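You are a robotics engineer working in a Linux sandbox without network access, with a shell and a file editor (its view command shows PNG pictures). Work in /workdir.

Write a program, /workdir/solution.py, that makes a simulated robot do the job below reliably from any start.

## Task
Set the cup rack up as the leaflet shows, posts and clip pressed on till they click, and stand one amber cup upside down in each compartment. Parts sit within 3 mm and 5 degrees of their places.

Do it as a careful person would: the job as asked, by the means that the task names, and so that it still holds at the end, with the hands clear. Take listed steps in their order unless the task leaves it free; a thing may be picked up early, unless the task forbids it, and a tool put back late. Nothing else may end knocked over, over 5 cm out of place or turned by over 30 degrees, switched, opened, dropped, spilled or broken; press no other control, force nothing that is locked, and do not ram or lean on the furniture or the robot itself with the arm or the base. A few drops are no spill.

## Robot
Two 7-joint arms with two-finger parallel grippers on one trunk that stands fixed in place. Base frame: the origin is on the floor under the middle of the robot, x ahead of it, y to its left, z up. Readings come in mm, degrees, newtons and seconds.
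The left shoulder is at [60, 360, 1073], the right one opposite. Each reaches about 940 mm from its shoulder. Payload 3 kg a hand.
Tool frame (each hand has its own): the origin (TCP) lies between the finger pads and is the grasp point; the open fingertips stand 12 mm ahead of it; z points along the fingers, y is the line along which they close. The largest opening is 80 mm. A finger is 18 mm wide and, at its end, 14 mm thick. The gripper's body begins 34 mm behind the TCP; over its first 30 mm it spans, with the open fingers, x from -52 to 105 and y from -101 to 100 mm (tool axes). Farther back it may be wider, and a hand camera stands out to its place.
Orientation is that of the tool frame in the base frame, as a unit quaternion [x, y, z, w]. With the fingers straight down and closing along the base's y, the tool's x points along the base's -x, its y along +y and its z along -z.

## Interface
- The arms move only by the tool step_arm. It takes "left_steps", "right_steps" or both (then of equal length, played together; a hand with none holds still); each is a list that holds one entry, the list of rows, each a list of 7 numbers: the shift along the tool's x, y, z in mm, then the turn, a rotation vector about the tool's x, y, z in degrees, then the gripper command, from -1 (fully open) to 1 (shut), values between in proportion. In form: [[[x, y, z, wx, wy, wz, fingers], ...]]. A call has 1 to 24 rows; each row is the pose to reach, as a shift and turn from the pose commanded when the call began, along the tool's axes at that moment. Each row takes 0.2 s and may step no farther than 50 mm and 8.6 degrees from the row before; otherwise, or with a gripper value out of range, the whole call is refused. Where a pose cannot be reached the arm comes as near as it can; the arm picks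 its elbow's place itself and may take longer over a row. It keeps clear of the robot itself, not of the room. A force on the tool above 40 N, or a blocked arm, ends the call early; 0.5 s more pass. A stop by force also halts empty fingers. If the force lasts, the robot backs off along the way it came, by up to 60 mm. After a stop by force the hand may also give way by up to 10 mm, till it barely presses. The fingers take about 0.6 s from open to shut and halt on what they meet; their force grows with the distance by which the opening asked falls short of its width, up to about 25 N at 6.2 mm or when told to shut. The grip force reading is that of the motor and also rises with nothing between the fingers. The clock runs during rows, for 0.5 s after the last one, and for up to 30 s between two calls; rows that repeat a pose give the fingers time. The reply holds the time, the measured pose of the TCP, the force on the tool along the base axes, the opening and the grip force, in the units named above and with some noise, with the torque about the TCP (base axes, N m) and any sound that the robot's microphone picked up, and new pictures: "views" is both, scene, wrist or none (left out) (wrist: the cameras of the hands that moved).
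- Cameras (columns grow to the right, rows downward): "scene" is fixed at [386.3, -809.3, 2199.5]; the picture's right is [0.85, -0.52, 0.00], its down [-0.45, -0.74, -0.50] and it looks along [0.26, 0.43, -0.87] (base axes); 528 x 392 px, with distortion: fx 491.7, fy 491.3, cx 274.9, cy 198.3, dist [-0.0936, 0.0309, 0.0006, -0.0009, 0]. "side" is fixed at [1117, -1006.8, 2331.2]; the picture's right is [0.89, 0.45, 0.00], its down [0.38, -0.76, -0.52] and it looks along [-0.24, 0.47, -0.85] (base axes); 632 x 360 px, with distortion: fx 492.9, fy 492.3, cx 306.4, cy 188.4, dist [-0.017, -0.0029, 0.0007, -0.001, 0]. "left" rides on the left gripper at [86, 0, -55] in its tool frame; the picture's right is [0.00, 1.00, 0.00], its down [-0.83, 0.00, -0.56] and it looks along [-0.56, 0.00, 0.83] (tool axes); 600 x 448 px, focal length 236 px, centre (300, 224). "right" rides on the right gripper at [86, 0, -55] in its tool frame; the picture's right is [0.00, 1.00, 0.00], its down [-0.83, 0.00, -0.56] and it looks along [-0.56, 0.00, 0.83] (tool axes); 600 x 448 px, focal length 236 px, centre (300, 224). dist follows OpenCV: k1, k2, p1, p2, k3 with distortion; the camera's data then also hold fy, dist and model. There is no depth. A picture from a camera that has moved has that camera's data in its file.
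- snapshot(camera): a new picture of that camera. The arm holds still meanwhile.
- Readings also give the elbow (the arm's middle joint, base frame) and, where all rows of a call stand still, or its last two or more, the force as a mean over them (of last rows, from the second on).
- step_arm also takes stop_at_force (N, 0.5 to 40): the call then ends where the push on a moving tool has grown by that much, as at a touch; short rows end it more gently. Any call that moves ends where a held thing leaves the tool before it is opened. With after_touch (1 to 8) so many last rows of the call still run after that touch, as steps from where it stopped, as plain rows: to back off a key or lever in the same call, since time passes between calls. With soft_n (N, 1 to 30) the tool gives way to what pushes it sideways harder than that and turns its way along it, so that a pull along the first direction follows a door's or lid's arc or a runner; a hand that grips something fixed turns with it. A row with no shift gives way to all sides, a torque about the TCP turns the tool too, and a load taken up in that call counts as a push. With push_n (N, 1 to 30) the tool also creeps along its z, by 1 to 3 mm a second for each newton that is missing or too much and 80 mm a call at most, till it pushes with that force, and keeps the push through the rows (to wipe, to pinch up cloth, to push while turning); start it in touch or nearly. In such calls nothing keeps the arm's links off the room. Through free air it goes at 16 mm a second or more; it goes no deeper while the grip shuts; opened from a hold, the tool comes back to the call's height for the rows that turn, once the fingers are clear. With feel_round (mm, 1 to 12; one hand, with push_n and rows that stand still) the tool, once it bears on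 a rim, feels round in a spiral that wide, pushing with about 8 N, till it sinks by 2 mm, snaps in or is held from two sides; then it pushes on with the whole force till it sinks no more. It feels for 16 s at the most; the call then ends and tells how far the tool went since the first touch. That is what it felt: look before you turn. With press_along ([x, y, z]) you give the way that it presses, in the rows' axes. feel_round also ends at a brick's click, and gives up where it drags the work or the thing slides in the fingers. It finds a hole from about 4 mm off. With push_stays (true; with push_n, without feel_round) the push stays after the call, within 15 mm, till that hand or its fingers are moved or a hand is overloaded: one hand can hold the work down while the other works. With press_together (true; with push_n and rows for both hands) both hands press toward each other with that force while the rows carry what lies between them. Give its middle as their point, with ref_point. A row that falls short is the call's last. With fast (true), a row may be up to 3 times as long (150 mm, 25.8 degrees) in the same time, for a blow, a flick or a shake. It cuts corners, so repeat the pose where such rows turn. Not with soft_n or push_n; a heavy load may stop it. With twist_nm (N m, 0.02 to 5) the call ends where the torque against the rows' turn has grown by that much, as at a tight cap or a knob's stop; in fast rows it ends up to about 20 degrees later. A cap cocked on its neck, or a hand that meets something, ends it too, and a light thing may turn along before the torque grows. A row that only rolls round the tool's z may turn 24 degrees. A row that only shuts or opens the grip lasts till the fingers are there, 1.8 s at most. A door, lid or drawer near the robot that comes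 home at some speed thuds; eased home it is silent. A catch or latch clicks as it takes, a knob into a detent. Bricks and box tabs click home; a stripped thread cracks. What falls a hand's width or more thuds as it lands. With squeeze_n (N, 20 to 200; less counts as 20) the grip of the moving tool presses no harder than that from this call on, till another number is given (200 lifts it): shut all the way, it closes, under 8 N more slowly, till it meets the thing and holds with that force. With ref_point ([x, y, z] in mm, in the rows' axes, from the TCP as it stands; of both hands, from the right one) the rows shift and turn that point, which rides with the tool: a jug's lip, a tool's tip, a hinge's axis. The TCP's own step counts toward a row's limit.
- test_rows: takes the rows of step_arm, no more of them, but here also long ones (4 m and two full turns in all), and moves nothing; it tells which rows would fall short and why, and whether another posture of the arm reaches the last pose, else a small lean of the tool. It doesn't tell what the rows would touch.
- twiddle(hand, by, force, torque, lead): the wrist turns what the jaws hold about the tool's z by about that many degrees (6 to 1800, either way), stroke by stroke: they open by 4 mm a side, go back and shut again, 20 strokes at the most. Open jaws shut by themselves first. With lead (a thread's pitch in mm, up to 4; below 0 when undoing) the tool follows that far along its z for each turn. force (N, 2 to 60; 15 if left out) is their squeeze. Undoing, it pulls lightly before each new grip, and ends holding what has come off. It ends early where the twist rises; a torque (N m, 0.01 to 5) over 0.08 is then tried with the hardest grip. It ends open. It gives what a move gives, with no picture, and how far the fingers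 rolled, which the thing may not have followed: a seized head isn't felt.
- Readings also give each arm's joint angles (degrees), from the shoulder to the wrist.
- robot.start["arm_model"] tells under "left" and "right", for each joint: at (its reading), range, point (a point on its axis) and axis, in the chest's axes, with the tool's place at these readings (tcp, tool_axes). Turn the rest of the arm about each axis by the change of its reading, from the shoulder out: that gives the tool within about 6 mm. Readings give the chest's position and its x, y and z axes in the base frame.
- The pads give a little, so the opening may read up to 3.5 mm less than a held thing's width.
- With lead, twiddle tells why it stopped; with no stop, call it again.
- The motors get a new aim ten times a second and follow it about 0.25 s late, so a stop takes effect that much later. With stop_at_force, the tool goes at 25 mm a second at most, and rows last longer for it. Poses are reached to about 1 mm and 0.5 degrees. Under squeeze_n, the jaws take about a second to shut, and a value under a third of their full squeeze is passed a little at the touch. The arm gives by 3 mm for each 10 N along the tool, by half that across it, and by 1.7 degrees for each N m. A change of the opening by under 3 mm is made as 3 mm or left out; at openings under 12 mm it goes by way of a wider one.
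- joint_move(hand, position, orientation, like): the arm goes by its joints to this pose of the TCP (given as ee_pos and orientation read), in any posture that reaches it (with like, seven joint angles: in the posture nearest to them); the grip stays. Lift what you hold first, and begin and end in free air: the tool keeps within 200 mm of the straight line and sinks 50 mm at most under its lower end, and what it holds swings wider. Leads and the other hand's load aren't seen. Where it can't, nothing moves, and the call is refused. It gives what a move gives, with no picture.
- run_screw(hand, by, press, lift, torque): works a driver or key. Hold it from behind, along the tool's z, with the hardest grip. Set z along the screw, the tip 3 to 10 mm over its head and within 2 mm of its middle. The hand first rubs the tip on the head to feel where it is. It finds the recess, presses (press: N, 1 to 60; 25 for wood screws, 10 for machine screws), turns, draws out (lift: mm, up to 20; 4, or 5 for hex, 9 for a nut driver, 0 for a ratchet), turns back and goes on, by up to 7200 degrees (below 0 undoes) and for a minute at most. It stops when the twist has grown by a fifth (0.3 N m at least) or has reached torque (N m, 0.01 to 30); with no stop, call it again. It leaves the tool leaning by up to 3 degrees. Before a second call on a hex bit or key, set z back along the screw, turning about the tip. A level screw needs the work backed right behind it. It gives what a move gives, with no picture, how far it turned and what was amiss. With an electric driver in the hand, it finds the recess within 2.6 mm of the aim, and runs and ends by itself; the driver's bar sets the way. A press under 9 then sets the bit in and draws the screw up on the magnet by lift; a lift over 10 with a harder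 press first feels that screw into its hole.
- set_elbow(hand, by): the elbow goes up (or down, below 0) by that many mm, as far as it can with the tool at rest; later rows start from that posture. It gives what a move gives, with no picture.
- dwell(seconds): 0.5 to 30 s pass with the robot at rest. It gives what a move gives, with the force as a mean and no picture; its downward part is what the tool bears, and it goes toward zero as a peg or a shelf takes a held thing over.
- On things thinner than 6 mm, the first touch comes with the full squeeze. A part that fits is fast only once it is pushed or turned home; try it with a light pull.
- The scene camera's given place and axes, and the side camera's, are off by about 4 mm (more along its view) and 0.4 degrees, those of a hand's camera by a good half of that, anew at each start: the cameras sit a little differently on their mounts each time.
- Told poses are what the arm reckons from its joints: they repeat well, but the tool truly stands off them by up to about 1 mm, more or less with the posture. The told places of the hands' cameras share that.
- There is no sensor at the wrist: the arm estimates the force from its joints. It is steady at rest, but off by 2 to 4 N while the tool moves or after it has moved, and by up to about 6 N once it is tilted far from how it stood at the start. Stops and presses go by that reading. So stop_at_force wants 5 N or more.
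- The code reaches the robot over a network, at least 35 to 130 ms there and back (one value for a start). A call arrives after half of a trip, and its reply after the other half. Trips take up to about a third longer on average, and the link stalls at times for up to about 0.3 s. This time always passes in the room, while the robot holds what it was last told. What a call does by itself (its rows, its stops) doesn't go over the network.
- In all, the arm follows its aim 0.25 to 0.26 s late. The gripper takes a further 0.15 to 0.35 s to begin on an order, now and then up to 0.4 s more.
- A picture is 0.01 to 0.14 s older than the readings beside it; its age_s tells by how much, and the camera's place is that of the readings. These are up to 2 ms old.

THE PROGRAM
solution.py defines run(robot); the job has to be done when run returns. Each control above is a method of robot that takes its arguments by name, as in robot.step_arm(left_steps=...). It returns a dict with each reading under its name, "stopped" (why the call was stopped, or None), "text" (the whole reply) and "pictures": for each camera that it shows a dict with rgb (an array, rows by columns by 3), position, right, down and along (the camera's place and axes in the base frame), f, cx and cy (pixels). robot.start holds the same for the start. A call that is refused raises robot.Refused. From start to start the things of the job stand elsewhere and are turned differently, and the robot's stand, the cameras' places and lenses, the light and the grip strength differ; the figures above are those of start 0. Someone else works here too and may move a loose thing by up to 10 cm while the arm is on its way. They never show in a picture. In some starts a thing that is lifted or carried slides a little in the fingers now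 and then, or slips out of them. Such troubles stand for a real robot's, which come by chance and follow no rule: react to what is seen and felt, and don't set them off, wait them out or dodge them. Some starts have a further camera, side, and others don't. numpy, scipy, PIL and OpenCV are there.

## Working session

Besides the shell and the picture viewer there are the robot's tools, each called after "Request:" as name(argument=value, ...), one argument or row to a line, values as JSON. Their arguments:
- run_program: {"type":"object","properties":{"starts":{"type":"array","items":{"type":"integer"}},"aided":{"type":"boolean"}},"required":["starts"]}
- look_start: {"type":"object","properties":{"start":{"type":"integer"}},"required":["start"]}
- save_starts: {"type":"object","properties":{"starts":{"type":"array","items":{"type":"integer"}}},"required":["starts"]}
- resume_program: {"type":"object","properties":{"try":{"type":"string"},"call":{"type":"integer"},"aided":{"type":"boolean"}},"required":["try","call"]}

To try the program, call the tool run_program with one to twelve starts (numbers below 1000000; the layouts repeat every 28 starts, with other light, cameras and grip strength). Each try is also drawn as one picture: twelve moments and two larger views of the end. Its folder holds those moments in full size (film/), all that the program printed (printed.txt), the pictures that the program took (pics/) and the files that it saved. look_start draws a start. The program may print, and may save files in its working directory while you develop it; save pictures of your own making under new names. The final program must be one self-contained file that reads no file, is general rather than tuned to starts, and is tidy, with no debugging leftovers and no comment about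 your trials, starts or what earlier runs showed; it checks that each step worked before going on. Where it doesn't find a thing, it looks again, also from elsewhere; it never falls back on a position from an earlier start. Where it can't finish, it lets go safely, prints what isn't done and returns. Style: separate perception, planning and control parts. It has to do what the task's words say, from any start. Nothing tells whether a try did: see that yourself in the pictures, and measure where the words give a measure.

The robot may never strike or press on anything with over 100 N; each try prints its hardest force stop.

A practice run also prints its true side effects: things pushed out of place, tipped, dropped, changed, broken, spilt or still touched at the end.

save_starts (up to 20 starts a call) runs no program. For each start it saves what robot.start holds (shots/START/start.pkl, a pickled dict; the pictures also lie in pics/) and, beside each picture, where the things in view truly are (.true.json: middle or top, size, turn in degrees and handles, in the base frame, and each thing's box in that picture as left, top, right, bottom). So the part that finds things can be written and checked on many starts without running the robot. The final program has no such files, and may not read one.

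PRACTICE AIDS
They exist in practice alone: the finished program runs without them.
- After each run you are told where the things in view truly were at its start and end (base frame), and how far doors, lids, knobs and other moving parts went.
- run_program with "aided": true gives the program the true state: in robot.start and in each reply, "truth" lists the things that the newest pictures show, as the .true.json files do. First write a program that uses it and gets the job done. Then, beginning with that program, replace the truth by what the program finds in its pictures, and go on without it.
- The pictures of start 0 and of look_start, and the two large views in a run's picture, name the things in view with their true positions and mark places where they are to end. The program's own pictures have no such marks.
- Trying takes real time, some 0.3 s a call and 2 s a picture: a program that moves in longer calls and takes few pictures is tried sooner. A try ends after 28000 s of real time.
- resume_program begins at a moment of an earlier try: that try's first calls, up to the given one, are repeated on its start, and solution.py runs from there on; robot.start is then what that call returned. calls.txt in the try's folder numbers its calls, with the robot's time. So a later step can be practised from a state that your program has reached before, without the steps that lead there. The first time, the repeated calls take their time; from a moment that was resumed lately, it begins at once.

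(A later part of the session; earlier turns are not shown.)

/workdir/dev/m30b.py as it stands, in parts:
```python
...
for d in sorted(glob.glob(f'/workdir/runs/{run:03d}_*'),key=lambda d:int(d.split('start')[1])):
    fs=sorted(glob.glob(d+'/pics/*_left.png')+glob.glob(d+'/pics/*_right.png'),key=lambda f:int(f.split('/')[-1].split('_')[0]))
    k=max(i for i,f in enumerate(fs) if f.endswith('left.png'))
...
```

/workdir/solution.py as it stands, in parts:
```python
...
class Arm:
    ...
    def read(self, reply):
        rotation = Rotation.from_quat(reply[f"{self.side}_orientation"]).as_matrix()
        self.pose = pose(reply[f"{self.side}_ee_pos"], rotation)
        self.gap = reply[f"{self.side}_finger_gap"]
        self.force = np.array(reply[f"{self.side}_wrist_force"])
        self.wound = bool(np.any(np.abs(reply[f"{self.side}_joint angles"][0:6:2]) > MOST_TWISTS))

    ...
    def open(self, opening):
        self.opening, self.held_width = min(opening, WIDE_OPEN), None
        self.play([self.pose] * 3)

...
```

Request:
run_program(
  starts=[126,127,128,129,130,131,132,133,134,135,136,137],
)

```text
start 126: the program ran to its end; ended at 815 s after 371 calls; force stops 0; side effects: none; picture: runs/032_start126/film.png
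truly, at the start (base frame, mm): cup rack middle [785.0, -117.0, 771.0], turned -87.0 degrees; long divider middle [774.0, 226.0, 770.0], turned -103.0 degrees; long divider middle [821.0, 215.0, 770.0], turned -103.0 degrees; short divider middle [868.0, 205.0, 770.0], turned -103.0 degrees; short divider middle [915.0, 195.0, 770.0], turned -103.0 degrees; amber cup middle [865.0, -335.0, 796.0], turned -94.0 degrees; amber cup middle [859.0, -419.0, 796.0], turned -94.0 degrees; amber cup middle [853.0, -503.0, 796.0], turned -94.0 degrees; amber cup middle [785.0, -329.0, 796.0], turned -94.0 degrees; amber cup middle [779.0, -413.0, 796.0], turned -94.0 degrees; amber cup middle [773.0, -497.0, 796.0], turned -94.0 degrees; amber cup middle [705.0, -324.0, 796.0], turned -94.0 degrees; amber cup middle [699.0, -407.0, 796.0], turned -94.0 degrees; amber cup middle [693.0, -491.0, 796.0], turned -94.0 degrees; stacking post middle [738.0, 349.0, 778.0], turned -103.0 degrees; stacking post middle [727.0, 300.0, 778.0], turned -103.0 degrees
truly, at the end (base frame, mm): cup rack middle [783.0, -123.0, 771.0], turned -90.0 degrees; long divider middle [747.0, -123.0, 768.0], turned -90.0 degrees; long divider middle [819.0, -123.0, 768.0], turned -90.0 degrees; short divider middle [782.0, -166.0, 768.0], turned 180.0 degrees; short divider middle [783.0, -80.0, 768.0], turned 180.0 degrees; amber cup middle [710.0, -36.0, 792.0], turned -64.0 degrees; amber cup middle [710.0, -122.0, 792.0], turned -94.0 degrees; amber cup middle [711.0, -210.0, 792.0], turned -64.0 degrees; amber cup middle [857.0, -36.0, 792.0], turned -94.0 degrees; amber cup middle [855.0, -210.0, 792.0], turned -34.0 degrees; amber cup middle [782.0, -209.0, 792.0], turned -109.0 degrees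; amber cup middle [856.0, -124.0, 792.0], turned -95.0 degrees; amber cup middle [782.0, -37.0, 792.0], turned -49.0 degrees; amber cup middle [783.0, -122.0, 792.0], turned -46.0 degrees; stacking post middle [678.0, -248.0, 821.0], turned -149.0 degrees; stacking post middle [678.0, 2.0, 821.0], turned -166.0 degrees
near long divider: the load slipped in the left hand
The rack is set up and filled.

start 127: the program ran to its end; ended at 776 s after 353 calls; force stops 0; side effects: none; picture: runs/032_start127/film.png
truly, at the start (base frame, mm): cup rack middle [758.0, -131.0, 771.0], turned -90.0 degrees; long divider middle [749.0, 197.0, 770.0], turned -93.0 degrees; long divider middle [797.0, 195.0, 770.0], turned -93.0 degrees; short divider middle [845.0, 192.0, 770.0], turned -93.0 degrees; short divider middle [893.0, 190.0, 770.0], turned -93.0 degrees; amber cup middle [859.0, -345.0, 796.0], turned -95.0 degrees; amber cup middle [852.0, -429.0, 796.0], turned -95.0 degrees; amber cup middle [844.0, -512.0, 796.0], turned -95.0 degrees; amber cup middle [779.0, -338.0, 796.0], turned -95.0 degrees; amber cup middle [772.0, -421.0, 796.0], turned -95.0 degrees; amber cup middle [764.0, -505.0, 796.0], turned -95.0 degrees; amber cup middle [700.0, -331.0, 796.0], turned -95.0 degrees; amber cup middle [692.0, -414.0, 796.0], turned -95.0 degrees; amber cup middle [685.0, -498.0, 796.0], turned -95.0 degrees; stacking post middle [693.0, 312.0, 778.0], turned -93.0 degrees; stacking post middle [690.0, 262.0, 778.0], turned -93.0 degrees
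truly, at the end (base frame, mm): cup rack middle [756.0, -124.0, 771.0], turned -90.0 degrees; long divider middle [720.0, -125.0, 768.0], turned -90.0 degrees; long divider middle [792.0, -125.0, 768.0], turned -90.0 degrees; short divider middle [756.0, -168.0, 768.0], turned 180.0 degrees; short divider middle [756.0, -82.0, 768.0], turned 180.0 degrees; amber cup middle [682.0, -38.0, 792.0], turned -64.0 degrees; amber cup middle [682.0, -125.0, 792.0], turned -64.0 degrees; amber cup middle [682.0, -211.0, 792.0], turned -64.0 degrees; amber cup middle [829.0, -38.0, 792.0], turned -110.0 degrees; amber cup middle [829.0, -211.0, 792.0], turned -35.0 degrees; amber cup middle [757.0, -210.0, 792.0], turned -109.0 degrees; amber cup middle [829.0, -124.0, 792.0], turned -94.0 degrees; amber cup middle [756.0, -38.0, 792.0], turned -49.0 degrees; amber cup middle [756.0, -125.0, 792.0], turned -49.0 degrees; stacking post middle [651.0, -249.0, 821.0], turned -134.0 degrees; stacking post middle [651.0, 1.0, 821.0], turned -76.0 degrees
middle right cup: the fingers met something on their way down
The rack is set up and filled.

start 128: the program ran to its end; ended at 736 s after 338 calls; force stops 0; side effects: none; picture: runs/032_start128/film.png
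truly, at the start (base frame, mm): cup rack middle [802.0, -130.0, 771.0], turned -98.0 degrees; long divider middle [739.0, 221.0, 770.0], turned -89.0 degrees; long divider middle [787.0, 222.0, 770.0], turned -89.0 degrees; short divider middle [835.0, 224.0, 770.0], turned -89.0 degrees; short divider middle [883.0, 225.0, 770.0], turned -89.0 degrees; amber cup middle [855.0, -336.0, 796.0], turned -90.0 degrees; amber cup middle [855.0, -420.0, 796.0], turned -90.0 degrees; amber cup middle [855.0, -504.0, 796.0], turned -90.0 degrees; amber cup middle [775.0, -336.0, 796.0], turned -90.0 degrees; amber cup middle [775.0, -420.0, 796.0], turned -90.0 degrees; amber cup middle [775.0, -504.0, 796.0], turned -90.0 degrees; amber cup middle [695.0, -336.0, 796.0], turned -90.0 degrees; amber cup middle [695.0, -420.0, 796.0], turned -90.0 degrees; amber cup middle [695.0, -504.0, 796.0], turned -90.0 degrees; stacking post middle [675.0, 332.0, 778.0], turned -89.0 degrees; stacking post middle [676.0, 282.0, 778.0], turned -89.0 degrees
truly, at the end (base frame, mm): cup rack middle [801.0, -127.0, 771.0], turned -91.0 degrees; long divider middle [764.0, -126.0, 768.0], turned -91.0 degrees; long divider middle [837.0, -127.0, 768.0], turned -91.0 degrees; short divider middle [800.0, -170.0, 768.0], turned 179.0 degrees; short divider middle [801.0, -84.0, 768.0], turned 0.0 degrees; amber cup middle [728.0, -40.0, 792.0], turned -60.0 degrees; amber cup middle [728.0, -127.0, 792.0], turned -45.0 degrees; amber cup middle [727.0, -213.0, 792.0], turned -61.0 degrees; amber cup middle [875.0, -41.0, 792.0], turned -109.0 degrees; amber cup middle [873.0, -214.0, 792.0], turned -60.0 degrees; amber cup middle [800.0, -213.0, 792.0], turned -105.0 degrees; amber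 cup middle [875.0, -127.0, 792.0], turned -90.0 degrees; amber cup middle [802.0, -40.0, 792.0], turned -30.0 degrees; amber cup middle [801.0, -127.0, 792.0], turned -45.0 degrees; stacking post middle [694.0, -251.0, 821.0], turned -126.0 degrees; stacking post middle [697.0, -1.0, 821.0], turned -76.0 degrees
The rack is set up and filled.

start 129: the program ran to its end; ended at 769 s after 343 calls; force stops 0; side effects: none; picture: runs/032_start129/film.png
truly, at the start (base frame, mm): cup rack middle [765.0, -127.0, 771.0], turned -92.0 degrees; long divider middle [733.0, 168.0, 770.0], turned -89.0 degrees; long divider middle [781.0, 169.0, 770.0], turned -89.0 degrees; short divider middle [829.0, 170.0, 770.0], turned -89.0 degrees; short divider middle [877.0, 170.0, 770.0], turned -89.0 degrees; amber cup middle [855.0, -336.0, 796.0], turned -90.0 degrees; amber cup middle [855.0, -420.0, 796.0], turned -90.0 degrees; amber cup middle [855.0, -504.0, 796.0], turned -90.0 degrees; amber cup middle [775.0, -336.0, 796.0], turned -90.0 degrees; amber cup middle [775.0, -420.0, 796.0], turned -90.0 degrees; amber cup middle [775.0, -504.0, 796.0], turned -90.0 degrees; amber cup middle [695.0, -336.0, 796.0], turned -90.0 degrees; amber cup middle [695.0, -420.0, 796.0], turned -90.0 degrees; amber cup middle [695.0, -504.0, 796.0], turned -90.0 degrees; stacking post middle [669.0, 279.0, 778.0], turned -89.0 degrees; stacking post middle [670.0, 229.0, 778.0], turned -89.0 degrees
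truly, at the end (base frame, mm): cup rack middle [763.0, -122.0, 771.0], turned -90.0 degrees; long divider middle [799.0, -122.0, 768.0], turned -90.0 degrees; long divider middle [727.0, -122.0, 768.0], turned -90.0 degrees; short divider middle [763.0, -165.0, 768.0], turned 180.0 degrees; short divider middle [763.0, -79.0, 768.0], turned 0.0 degrees; amber cup middle [690.0, -35.0, 792.0], turned -60.0 degrees; amber cup middle [690.0, -122.0, 792.0], turned -45.0 degrees; amber cup middle [690.0, -208.0, 792.0], turned -60.0 degrees; amber cup middle [838.0, -35.0, 792.0], turned -90.0 degrees; amber cup middle [836.0, -209.0, 792.0], turned -61.0 degrees; amber cup middle [763.0, -209.0, 792.0], turned -105.0 degrees; amber cup middle [837.0, -123.0, 792.0], turned -90.0 degrees; amber cup middle [764.0, -35.0, 792.0], turned -30.0 degrees; amber cup middle [763.0, -122.0, 792.0], turned -45.0 degrees; stacking post middle [658.0, -247.0, 821.0], turned -135.0 degrees; stacking post middle [659.0, 3.0, 821.0], turned -75.0 degrees
The rack is set up and filled.

start 130: the program ran to its end; ended at 790 s after 364 calls; force stops 0; side effects: none; picture: runs/032_start130/film.png
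truly, at the start (base frame, mm): cup rack middle [774.0, -124.0, 771.0], turned -89.0 degrees; long divider middle [749.0, 203.0, 770.0], turned -93.0 degrees; long divider middle [797.0, 200.0, 770.0], turned -93.0 degrees; short divider middle [845.0, 197.0, 770.0], turned -93.0 degrees; short divider middle [893.0, 195.0, 770.0], turned -93.0 degrees; amber cup middle [874.0, -357.0, 796.0], turned -99.0 degrees; amber cup middle [860.0, -439.0, 796.0], turned -99.0 degrees; amber cup middle [846.0, -522.0, 796.0], turned -99.0 degrees; amber cup middle [795.0, -344.0, 796.0], turned -99.0 degrees; amber cup middle [781.0, -427.0, 796.0], turned -99.0 degrees; amber cup middle [767.0, -509.0, 796.0], turned -99.0 degrees; amber cup middle [716.0, -331.0, 796.0], turned -99.0 degrees; amber cup middle [702.0, -414.0, 796.0], turned -99.0 degrees; amber cup middle [689.0, -497.0, 796.0], turned -99.0 degrees; stacking post middle [693.0, 318.0, 778.0], turned -93.0 degrees; stacking post middle [691.0, 268.0, 778.0], turned -93.0 degrees
truly, at the end (base frame, mm): cup rack middle [772.0, -122.0, 771.0], turned -90.0 degrees; long divider middle [736.0, -122.0, 768.0], turned -90.0 degrees; long divider middle [809.0, -121.0, 768.0], turned -90.0 degrees; short divider middle [772.0, -165.0, 768.0], turned -180.0 degrees; short divider middle [772.0, -79.0, 768.0], turned 1.0 degrees; amber cup middle [700.0, -209.0, 792.0], turned -87.0 degrees; amber cup middle [700.0, -122.0, 792.0], turned -84.0 degrees; amber cup middle [699.0, -36.0, 792.0], turned -54.0 degrees; amber cup middle [847.0, -120.0, 792.0], turned -99.0 degrees; amber cup middle [772.0, -35.0, 792.0], turned -99.0 degrees; amber cup middle [772.0, -208.0, 792.0], turned -114.0 degrees; amber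 cup middle [845.0, -34.0, 792.0], turned -85.0 degrees; amber cup middle [846.0, -207.0, 792.0], turned -40.0 degrees; amber cup middle [773.0, -121.0, 792.0], turned -54.0 degrees; stacking post middle [668.0, -247.0, 821.0], turned -135.0 degrees; stacking post middle [666.0, 3.0, 821.0], turned -165.0 degrees
far left cup: the load slipped in the right hand
The rack is set up and filled.

start 131: the program ran to its end; ended at 712 s after 339 calls; force stops 0; side effects: none; picture: runs/032_start131/film.png
truly, at the start (base frame, mm): cup rack middle [757.0, -122.0, 771.0], turned -86.0 degrees; long divider middle [737.0, 187.0, 770.0], turned -87.0 degrees; long divider middle [785.0, 189.0, 770.0], turned -87.0 degrees; short divider middle [833.0, 192.0, 770.0], turned -87.0 degrees; short divider middle [881.0, 194.0, 770.0], turned -87.0 degrees; amber cup middle [856.0, -332.0, 796.0], turned -90.0 degrees; amber cup middle [856.0, -416.0, 796.0], turned -90.0 degrees; amber cup middle [857.0, -500.0, 796.0], turned -90.0 degrees; amber cup middle [776.0, -332.0, 796.0], turned -90.0 degrees; amber cup middle [776.0, -416.0, 796.0], turned -90.0 degrees; amber cup middle [777.0, -500.0, 796.0], turned -90.0 degrees; amber cup middle [696.0, -332.0, 796.0], turned -90.0 degrees; amber cup middle [696.0, -416.0, 796.0], turned -90.0 degrees; amber cup middle [697.0, -500.0, 796.0], turned -90.0 degrees; stacking post middle [669.0, 296.0, 778.0], turned -87.0 degrees; stacking post middle [672.0, 246.0, 778.0], turned -87.0 degrees
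truly, at the end (base frame, mm): cup rack middle [754.0, -125.0, 771.0], turned -90.0 degrees; long divider middle [790.0, -125.0, 768.0], turned -90.0 degrees; long divider middle [718.0, -124.0, 768.0], turned -90.0 degrees; short divider middle [754.0, -167.0, 768.0], turned 180.0 degrees; short divider middle [754.0, -82.0, 768.0], turned 0.0 degrees; amber cup middle [682.0, -38.0, 792.0], turned -60.0 degrees; amber cup middle [682.0, -124.0, 792.0], turned -60.0 degrees; amber cup middle [681.0, -211.0, 792.0], turned -60.0 degrees; amber cup middle [828.0, -38.0, 792.0], turned -90.0 degrees; amber cup middle [826.0, -212.0, 792.0], turned -60.0 degrees; amber cup middle [752.0, -210.0, 792.0], turned -105.0 degrees; amber cup middle [828.0, -125.0, 792.0], turned -90.0 degrees; amber cup middle [754.0, -38.0, 792.0], turned -30.0 degrees; amber cup middle [754.0, -125.0, 792.0], turned -45.0 degrees; stacking post middle [648.0, -249.0, 821.0], turned -137.0 degrees; stacking post middle [650.0, 1.0, 821.0], turned -76.0 degrees
The rack is set up and filled.

start 132: the program ran to its end; ended at 736 s after 348 calls; force stops 0; side effects: none; picture: runs/032_start132/film.png
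truly, at the start (base frame, mm): cup rack middle [816.0, -117.0, 771.0], turned -88.0 degrees; long divider middle [730.0, 189.0, 770.0], turned -84.0 degrees; long divider middle [778.0, 194.0, 770.0], turned -84.0 degrees; short divider middle [826.0, 199.0, 770.0], turned -84.0 degrees; short divider middle [873.0, 204.0, 770.0], turned -84.0 degrees; amber cup middle [860.0, -335.0, 796.0], turned -94.0 degrees; amber cup middle [854.0, -419.0, 796.0], turned -94.0 degrees; amber cup middle [847.0, -503.0, 796.0], turned -94.0 degrees; amber cup middle [780.0, -329.0, 796.0], turned -94.0 degrees; amber cup middle [774.0, -413.0, 796.0], turned -94.0 degrees; amber cup middle [768.0, -497.0, 796.0], turned -94.0 degrees; amber cup middle [701.0, -323.0, 796.0], turned -94.0 degrees; amber cup middle [694.0, -407.0, 796.0], turned -94.0 degrees; amber cup middle [688.0, -491.0, 796.0], turned -94.0 degrees; stacking post middle [657.0, 294.0, 778.0], turned -84.0 degrees; stacking post middle [662.0, 245.0, 778.0], turned -84.0 degrees
truly, at the end (base frame, mm): cup rack middle [814.0, -126.0, 771.0], turned -90.0 degrees; long divider middle [851.0, -126.0, 768.0], turned -90.0 degrees; long divider middle [778.0, -126.0, 768.0], turned -90.0 degrees; short divider middle [814.0, -169.0, 768.0], turned -180.0 degrees; short divider middle [814.0, -83.0, 768.0], turned 0.0 degrees; amber cup middle [741.0, -39.0, 792.0], turned -64.0 degrees; amber cup middle [742.0, -125.0, 792.0], turned -63.0 degrees; amber cup middle [742.0, -213.0, 792.0], turned -64.0 degrees; amber cup middle [887.0, -39.0, 792.0], turned -95.0 degrees; amber cup middle [888.0, -212.0, 792.0], turned -34.0 degrees; amber cup middle [815.0, -212.0, 792.0], turned -109.0 degrees; amber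 cup middle [888.0, -125.0, 792.0], turned -94.0 degrees; amber cup middle [814.0, -39.0, 792.0], turned -94.0 degrees; amber cup middle [815.0, -126.0, 792.0], turned -49.0 degrees; stacking post middle [710.0, -251.0, 821.0], turned -135.0 degrees; stacking post middle [709.0, -1.0, 821.0], turned -75.0 degrees
The rack is set up and filled.

start 133: the program ran to its end; ended at 718 s after 335 calls; force stops 0; side effects: none; picture: runs/032_start133/film.png
truly, at the start (base frame, mm): cup rack middle [782.0, -128.0, 771.0], turned -92.0 degrees; long divider middle [760.0, 191.0, 770.0], turned -93.0 degrees; long divider middle [808.0, 188.0, 770.0], turned -93.0 degrees; short divider middle [856.0, 185.0, 770.0], turned -93.0 degrees; short divider middle [904.0, 183.0, 770.0], turned -93.0 degrees; amber cup middle [855.0, -336.0, 796.0], turned -90.0 degrees; amber cup middle [855.0, -420.0, 796.0], turned -90.0 degrees; amber cup middle [855.0, -504.0, 796.0], turned -90.0 degrees; amber cup middle [775.0, -336.0, 796.0], turned -90.0 degrees; amber cup middle [775.0, -420.0, 796.0], turned -90.0 degrees; amber cup middle [775.0, -504.0, 796.0], turned -90.0 degrees; amber cup middle [695.0, -336.0, 796.0], turned -90.0 degrees; amber cup middle [695.0, -420.0, 796.0], turned -90.0 degrees; amber cup middle [695.0, -504.0, 796.0], turned -90.0 degrees; stacking post middle [704.0, 306.0, 778.0], turned -93.0 degrees; stacking post middle [701.0, 256.0, 778.0], turned -93.0 degrees
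truly, at the end (base frame, mm): cup rack middle [781.0, -124.0, 771.0], turned -90.0 degrees; long divider middle [817.0, -123.0, 768.0], turned -89.0 degrees; long divider middle [745.0, -124.0, 768.0], turned -90.0 degrees; short divider middle [782.0, -167.0, 768.0], turned -180.0 degrees; short divider middle [781.0, -81.0, 768.0], turned 1.0 degrees; amber cup middle [707.0, -38.0, 792.0], turned -59.0 degrees; amber cup middle [709.0, -125.0, 792.0], turned -44.0 degrees; amber cup middle [709.0, -211.0, 792.0], turned -59.0 degrees; amber cup middle [854.0, -37.0, 792.0], turned -89.0 degrees; amber cup middle [856.0, -209.0, 792.0], turned -60.0 degrees; amber cup middle [782.0, -211.0, 792.0], turned -105.0 degrees; amber cup middle [855.0, -124.0, 792.0], turned -90.0 degrees; amber cup middle [781.0, -37.0, 792.0], turned -29.0 degrees; amber cup middle [781.0, -124.0, 792.0], turned -45.0 degrees; stacking post middle [677.0, -250.0, 821.0], turned -135.0 degrees; stacking post middle [675.0, 0.0, 821.0], turned -75.0 degrees
The rack is set up and filled.

start 134: the program ran to its end; ended at 732 s after 343 calls; force stops 0; side effects: none; picture: runs/032_start134/film.png
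truly, at the start (base frame, mm): cup rack middle [778.0, -117.0, 771.0], turned -92.0 degrees; long divider middle [741.0, 196.0, 770.0], turned -86.0 degrees; long divider middle [789.0, 199.0, 770.0], turned -86.0 degrees; short divider middle [837.0, 202.0, 770.0], turned -86.0 degrees; short divider middle [885.0, 205.0, 770.0], turned -86.0 degrees; amber cup middle [854.0, -334.0, 796.0], turned -91.0 degrees; amber cup middle [853.0, -418.0, 796.0], turned -91.0 degrees; amber cup middle [852.0, -502.0, 796.0], turned -91.0 degrees; amber cup middle [774.0, -333.0, 796.0], turned -91.0 degrees; amber cup middle [773.0, -417.0, 796.0], turned -91.0 degrees; amber cup middle [772.0, -501.0, 796.0], turned -91.0 degrees; amber cup middle [694.0, -332.0, 796.0], turned -91.0 degrees; amber cup middle [693.0, -416.0, 796.0], turned -91.0 degrees; amber cup middle [692.0, -500.0, 796.0], turned -91.0 degrees; stacking post middle [672.0, 303.0, 778.0], turned -86.0 degrees; stacking post middle [676.0, 254.0, 778.0], turned -86.0 degrees
truly, at the end (base frame, mm): cup rack middle [776.0, -123.0, 771.0], turned -90.0 degrees; long divider middle [740.0, -123.0, 768.0], turned -90.0 degrees; long divider middle [813.0, -123.0, 768.0], turned -90.0 degrees; short divider middle [776.0, -166.0, 768.0], turned 180.0 degrees; short divider middle [776.0, -80.0, 768.0], turned 0.0 degrees; amber cup middle [704.0, -36.0, 792.0], turned -61.0 degrees; amber cup middle [704.0, -123.0, 792.0], turned -46.0 degrees; amber cup middle [703.0, -209.0, 792.0], turned -61.0 degrees; amber cup middle [850.0, -36.0, 792.0], turned -91.0 degrees; amber cup middle [850.0, -209.0, 792.0], turned -32.0 degrees; amber cup middle [776.0, -208.0, 792.0], turned -76.0 degrees; amber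 cup middle [850.0, -123.0, 792.0], turned -91.0 degrees; amber cup middle [777.0, -36.0, 792.0], turned -31.0 degrees; amber cup middle [777.0, -124.0, 792.0], turned -46.0 degrees; stacking post middle [671.0, -248.0, 821.0], turned -135.0 degrees; stacking post middle [672.0, 2.0, 821.0], turned -76.0 degrees
The rack is set up and filled.

start 135: the program ran to its end; ended at 734 s after 349 calls; force stops 0; side effects: none; picture: runs/032_start135/film.png
truly, at the start (base frame, mm): cup rack middle [790.0, -116.0, 771.0], turned -86.0 degrees; long divider middle [730.0, 218.0, 770.0], turned -90.0 degrees; long divider middle [778.0, 218.0, 770.0], turned -90.0 degrees; short divider middle [826.0, 217.0, 770.0], turned -90.0 degrees; short divider middle [874.0, 217.0, 770.0], turned -90.0 degrees; amber cup middle [855.0, -336.0, 796.0], turned -90.0 degrees; amber cup middle [855.0, -420.0, 796.0], turned -90.0 degrees; amber cup middle [855.0, -504.0, 796.0], turned -90.0 degrees; amber cup middle [775.0, -336.0, 796.0], turned -90.0 degrees; amber cup middle [775.0, -420.0, 796.0], turned -90.0 degrees; amber cup middle [775.0, -504.0, 796.0], turned -90.0 degrees; amber cup middle [695.0, -336.0, 796.0], turned -90.0 degrees; amber cup middle [695.0, -420.0, 796.0], turned -90.0 degrees; amber cup middle [695.0, -504.0, 796.0], turned -90.0 degrees; stacking post middle [668.0, 330.0, 778.0], turned -90.0 degrees; stacking post middle [668.0, 280.0, 778.0], turned -90.0 degrees
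truly, at the end (base frame, mm): cup rack middle [788.0, -123.0, 771.0], turned -90.0 degrees; long divider middle [752.0, -122.0, 768.0], turned -90.0 degrees; long divider middle [824.0, -123.0, 768.0], turned -90.0 degrees; short divider middle [788.0, -166.0, 768.0], turned 180.0 degrees; short divider middle [788.0, -80.0, 768.0], turned 0.0 degrees; amber cup middle [715.0, -36.0, 792.0], turned -60.0 degrees; amber cup middle [716.0, -123.0, 792.0], turned -46.0 degrees; amber cup middle [715.0, -209.0, 792.0], turned -60.0 degrees; amber cup middle [861.0, -36.0, 792.0], turned -90.0 degrees; amber cup middle [860.0, -210.0, 792.0], turned -60.0 degrees; amber cup middle [789.0, -209.0, 792.0], turned -105.0 degrees; amber cup middle [861.0, -123.0, 792.0], turned -90.0 degrees; amber cup middle [789.0, -37.0, 792.0], turned -75.0 degrees; amber cup middle [789.0, -123.0, 792.0], turned -46.0 degrees; stacking post middle [683.0, -247.0, 821.0], turned -136.0 degrees; stacking post middle [684.0, 3.0, 821.0], turned -76.0 degrees
middle left cup: the cup is not where it was
The rack is set up and filled.

start 136: the program ran to its end; ended at 724 s after 332 calls; force stops 0; side effects: none; picture: runs/032_start136/film.png
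truly, at the start (base frame, mm): cup rack middle [755.0, -126.0, 771.0], turned -93.0 degrees; long divider middle [751.0, 206.0, 770.0], turned -98.0 degrees; long divider middle [798.0, 199.0, 770.0], turned -98.0 degrees; short divider middle [846.0, 192.0, 770.0], turned -98.0 degrees; short divider middle [893.0, 185.0, 770.0], turned -98.0 degrees; amber cup middle [866.0, -342.0, 796.0], turned -95.0 degrees; amber cup middle [858.0, -425.0, 796.0], turned -95.0 degrees; amber cup middle [851.0, -509.0, 796.0], turned -95.0 degrees; amber cup middle [786.0, -334.0, 796.0], turned -95.0 degrees; amber cup middle [779.0, -418.0, 796.0], turned -95.0 degrees; amber cup middle [771.0, -502.0, 796.0], turned -95.0 degrees; amber cup middle [707.0, -327.0, 796.0], turned -95.0 degrees; amber cup middle [699.0, -411.0, 796.0], turned -95.0 degrees; amber cup middle [692.0, -495.0, 796.0], turned -95.0 degrees; stacking post middle [705.0, 325.0, 778.0], turned -98.0 degrees; stacking post middle [698.0, 276.0, 778.0], turned -98.0 degrees
truly, at the end (base frame, mm): cup rack middle [754.0, -123.0, 771.0], turned -90.0 degrees; long divider middle [718.0, -123.0, 768.0], turned -90.0 degrees; long divider middle [790.0, -123.0, 768.0], turned -90.0 degrees; short divider middle [754.0, -166.0, 768.0], turned 180.0 degrees; short divider middle [754.0, -80.0, 768.0], turned 180.0 degrees; amber cup middle [682.0, -122.0, 792.0], turned -80.0 degrees; amber cup middle [681.0, -36.0, 792.0], turned -50.0 degrees; amber cup middle [681.0, -210.0, 792.0], turned -66.0 degrees; amber cup middle [827.0, -124.0, 792.0], turned -96.0 degrees; amber cup middle [828.0, -209.0, 792.0], turned -36.0 degrees; amber cup middle [754.0, -209.0, 792.0], turned -111.0 degrees;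 amber cup middle [828.0, -37.0, 792.0], turned -96.0 degrees; amber cup middle [755.0, -37.0, 792.0], turned -96.0 degrees; amber cup middle [754.0, -123.0, 792.0], turned -50.0 degrees; stacking post middle [649.0, -248.0, 821.0], turned -150.0 degrees; stacking post middle [650.0, 2.0, 821.0], turned -165.0 degrees
The rack is set up and filled.

start 137: the program ran to its end; ended at 818 s after 369 calls; force stops 0; side effects: none; picture: runs/032_start137/film.png
truly, at the start (base frame, mm): cup rack middle [818.0, -126.0, 771.0], turned -82.0 degrees; long divider middle [742.0, 209.0, 770.0], turned -98.0 degrees; long divider middle [789.0, 202.0, 770.0], turned -98.0 degrees; short divider middle [837.0, 196.0, 770.0], turned -98.0 degrees; short divider middle [884.0, 189.0, 770.0], turned -98.0 degrees; amber cup middle [855.0, -336.0, 796.0], turned -90.0 degrees; amber cup middle [855.0, -420.0, 796.0], turned -90.0 degrees; amber cup middle [855.0, -504.0, 796.0], turned -90.0 degrees; amber cup middle [775.0, -336.0, 796.0], turned -90.0 degrees; amber cup middle [775.0, -420.0, 796.0], turned -90.0 degrees; amber cup middle [775.0, -504.0, 796.0], turned -90.0 degrees; amber cup middle [695.0, -336.0, 796.0], turned -90.0 degrees; amber cup middle [695.0, -420.0, 796.0], turned -90.0 degrees; amber cup middle [695.0, -504.0, 796.0], turned -90.0 degrees; stacking post middle [696.0, 329.0, 778.0], turned -98.0 degrees; stacking post middle [689.0, 279.0, 778.0], turned -98.0 degrees
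truly, at the end (base frame, mm): cup rack middle [816.0, -123.0, 771.0], turned -90.0 degrees; long divider middle [780.0, -123.0, 768.0], turned -90.0 degrees; long divider middle [852.0, -123.0, 768.0], turned -90.0 degrees; short divider middle [816.0, -166.0, 768.0], turned -180.0 degrees; short divider middle [816.0, -80.0, 768.0], turned -180.0 degrees; amber cup middle [743.0, -36.0, 792.0], turned -60.0 degrees; amber cup middle [744.0, -122.0, 792.0], turned -45.0 degrees; amber cup middle [743.0, -209.0, 792.0], turned -60.0 degrees; amber cup middle [890.0, -36.0, 792.0], turned -90.0 degrees; amber cup middle [890.0, -209.0, 792.0], turned -60.0 degrees; amber cup middle [817.0, -209.0, 792.0], turned -105.0 degrees; amber cup middle [889.0, -123.0, 792.0], turned -90.0 degrees; amber cup middle [817.0, -35.0, 792.0], turned -30.0 degrees; amber cup middle [817.0, -123.0, 792.0], turned -45.0 degrees; stacking post middle [711.0, -248.0, 821.0], turned -149.0 degrees; stacking post middle [711.0, 2.0, 821.0], turned -165.0 degrees
right short divider: the load slipped in the left hand
The rack is set up and filled.
```

```bash
cd /workdir/dev; python3 - <<'EOF'
s=open('m30.py').read()
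E='''E={
126:((783,-123,-90),[(747,-123),(819,-123)],[(782,-166),(783,-80)],[(710,-36),(710,-122),(711,-210),(857,-36),(855,-210),(782,-209),(856,-124),(782,-37),(783,-122)],[(678,-248),(678,2)]),
127:((756,-124,-90),[(720,-125),(792,-125)],[(756,-168),(756,-82)],[(682,-38),(682,-125),(682,-211),(829,-38),(829,-211),(757,-210),(829,-124),(756,-38),(756,-125)],[(651,-249),(651,1)]),
128:((801,-127,-91),[(764,-126),(837,-127)],[(800,-170),(801,-84)],[(728,-40),(728,-127),(727,-213),(875,-41),(873,-214),(800,-213),(875,-127),(802,-40),(801,-127)],[(694,-251),(697,-1)]),
129:((763,-122,-90),[(799,-122),(727,-122)],[(763,-165),(763,-79)],[(690,-35),(690,-122),(690,-208),(838,-35),(836,-209),(763,-209),(837,-123),(764,-35),(763,-122)],[(658,-247),(659,3)]),
130:((772,-122,-90),[(736,-122),(809,-121)],[(772,-165),(772,-79)],[(700,-209),(700,-122),(699,-36),(847,-120),(772,-35),(772,-208),(845,-34),(846,-207),(773,-121)],[(668,-247),(666,3)]),
131:((754,-125,-90),[(790,-125),(718,-124)],[(754,-167),(754,-82)],[(682,-38),(682,-124),(681,-211),(828,-38),(826,-212),(752,-210),(828,-125),(754,-38),(754,-125)],[(648,-249),(650,1)]),
132:((814,-126,-90),[(851,-126),(778,-126)],[(814,-169),(814,-83)],[(741,-39),(742,-125),(742,-213),(887,-39),(888,-212),(815,-212),(888,-125),(814,-39),(815,-126)],[(710,-251),(709,-1)]),
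133:((781,-124,-90),[(817,-123),(745,-124)],[(782,-167),(781,-81)],[(707,-38),(709,-125),(709,-211),(854,-37),(856,-209),(782,-211),(855,-124),(781,-37),(781,-124)],[(677,-250),(675,0)]),
134:((776,-123,-90),[(740,-123),(813,-123)],[(776,-166),(776,-80)],[(704,-36),(704,-123),(703,-209),(850,-36),(850,-209),(776,-208),(850,-123),(777,-36),(777,-124)],[(671,-248),(672,2)]),
135:((788,-123,-90),[(752,-122),(824,-123)],[(788,-166),(788,-80)],[(715,-36),(716,-123),(715,-209),(861,-36),(860,-210),(789,-209),(861,-123),(789,-37),(789,-123)],[(683,-247),(684,3)]),
136:((754,-123,-90),[(718,-123),(790,-123)],[(754,-166),(754,-80)],[(682,-122),(681,-36),(681,-210),(827,-124),(828,-209),(754,-209),(828,-37),(755,-37),(754,-123)],[(649,-248),(650,2)]),
137:((816,-123,-90),[(780,-123),(852,-123)],[(816,-166),(816,-80)],[(743,-36),(744,-122),(743,-209),(890,-36),(890,-209),(817,-209),(889,-123),(817,-35),(817,-123)],[(711,-248),(711,2)])}
'''
open('m32.py','w').write(s[:s.index('E={')].replace('030','032')+E+s[s.index('cx,cy='):])
import glob,cv2,numpy as np
ims=[];ends=[]
for n in range(126,138):
    d=f'/workdir/runs/032_start{n}'
    im=cv2.imread(sorted(glob.glob(d+'/pics/*_left.png'))[-2])[::-1,::-1][70:370,100:500].copy();cv2.putText(im,str(n),(4,22),0,0.8,(0,255,255),2);ims.append(im)
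    im=cv2.resize(cv2.imread(sorted(glob.glob(d+'/film/*.png'))[-1]),(460,342),interpolation=cv2.INTER_AREA);cv2.putText(im,str(n),(4,22),0,0.8,(0,255,255),2);ends.append(im)
for name,l in(('end0',ims),('end1',ends)): cv2.imwrite(f'/tmp/{name}.png',np.vstack([np.hstack(l[k:k+4]) for k in(0,4,8)]))
EOF
python3 m32.py; OMP_NUM_THREADS=1 python3 m30b.py 32; cmp ../solution.py ../runs/032_start137/solution.py && echo "final file = tested file"
```

```text
126 as printed (long, short, cup, post): [0.3 1.  1.2 0. ]  rack pose unrounded by its fixed parts: [0.5 0.8 1.4 0.3]
127 as printed (long, short, cup, post): [1.1 1.  1.4 0. ]  rack pose unrounded by its fixed parts: [0.6 0.4 1.6 0.5]
128 as printed (long, short, cup, post): [0.8 0.8 1.6 1.4]  rack pose unrounded by its fixed parts: [0.6 0.2 1.5 0.3]
129 as printed (long, short, cup, post): [0.3 0.  2.  1. ]  rack pose unrounded by its fixed parts: [0.5 0.3 1.8 0.6]
130 as printed (long, short, cup, post): [1.2 0.  2.8 1. ]  rack pose unrounded by its fixed parts: [0.7 0.5 2.2 0.5]
131 as printed (long, short, cup, post): [1.1 1.  2.4 1.4]  rack pose unrounded by its fixed parts: [0.5 0.7 1.7 0.2]
132 as printed (long, short, cup, post): [0.7 0.  1.5 1. ]  rack pose unrounded by its fixed parts: [0.4 0.4 1.3 0.5]
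133 as printed (long, short, cup, post): [1.1 1.  2.4 1.4]  rack pose unrounded by its fixed parts: [0.7 0.5 1.2 0.4]
134 as printed (long, short, cup, post): [0.7 0.  1.4 1. ]  rack pose unrounded by its fixed parts: [0.4 0.4 1.5 0.5]
135 as printed (long, short, cup, post): [1.1 0.  1.2 1.4]  rack pose unrounded by its fixed parts: [0.6 0.5 1.3 0.5]
136 as printed (long, short, cup, post): [0.3 0.  1.5 1. ]  rack pose unrounded by its fixed parts: [0.5 0.3 1.3 0.6]
137 as printed (long, short, cup, post): [0.3 0.  1.9 0. ]  rack pose unrounded by its fixed parts: [0.3 0.  1.9 0. ]
126 4 views | frp 1.0mm 0.4° (0.21) | flp 0.1mm 0.4° (0.56) | nlp 0.6mm 0.5° (0.49) | nrp 0.3mm 0.5° (0.41) | c 0.3mm 1.0° (0.32)
127 4 views | frp 3.4mm 0.9° (0.30) | flp 0.7mm 1.0° (0.52) | nlp 0.9mm 0.1° (0.48) | nrp 0.8mm 0.1° (0.35) | c 1.5mm 2.2° (0.26)
128 4 views | frp 0.3mm 0.9° (0.41) | flp 0.4mm 0.5° (0.70) | nlp 0.2mm 0.4° (0.51) | nrp 0.6mm 0.6° (0.50) | c 0.4mm 0.5° (0.30)
129 4 views | frp 0.9mm 0.3° (0.47) | flp 0.6mm 1.0° (0.62) | nlp 0.6mm 0.1° (0.49) | nrp 0.3mm 0.6° (0.53) | c 0.7mm 0.7° (0.33)
130 4 views | frp 1.9mm 0.1° (0.27) | flp 0.8mm 0.9° (0.57) | nlp 0.8mm 1.4° (0.51) | nrp 1.4mm 1.0° (0.43) | c 0.8mm 1.0° (0.41)
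131 4 views | frp 0.6mm 0.5° (0.43) | flp 0.5mm 0.5° (0.75) | nlp 0.5mm 0.0° (0.52) | nrp 0.6mm 0.7° (0.53) | c 0.6mm 0.5° (0.35)
132 4 views | frp 0.7mm 0.3° (0.37) | flp 0.6mm 0.6° (0.73) | nlp 0.4mm 0.6° (0.42) | nrp 0.7mm 0.4° (0.49) | c 0.6mm 0.7° (0.29)
133 4 views | frp 0.3mm 0.6° (0.41) | flp 0.7mm 1.1° (0.71) | nlp 0.6mm 0.1° (0.56) | nrp 0.6mm 0.4° (0.51) | c 0.3mm 0.7° (0.28)
134 4 views | frp 0.8mm 0.4° (0.35) | flp 0.9mm 0.9° (0.61) | nlp 0.8mm 0.3° (0.44) | nrp 0.4mm 0.5° (0.46) | c 0.4mm 0.5° (0.27)
135 4 views | frp 0.2mm 0.5° (0.42) | flp 0.5mm 0.4° (0.66) | nlp 0.6mm 0.3° (0.59) | nrp 0.5mm 0.8° (0.55) | c 0.5mm 0.7° (0.45)
136 4 views | frp 0.5mm 0.7° (0.39) | flp 0.6mm 0.8° (0.70) | nlp 0.6mm 0.1° (0.58) | nrp 0.7mm 0.5° (0.53) | c 0.6mm 0.6° (0.30)
137 4 views | frp 0.8mm 0.5° (0.32) | flp 0.2mm 0.1° (0.62) | nlp 0.5mm 0.4° (0.54) | nrp 0.4mm 1.1° (0.49) | c 0.5mm 1.0° (0.29)
final file = tested file
```

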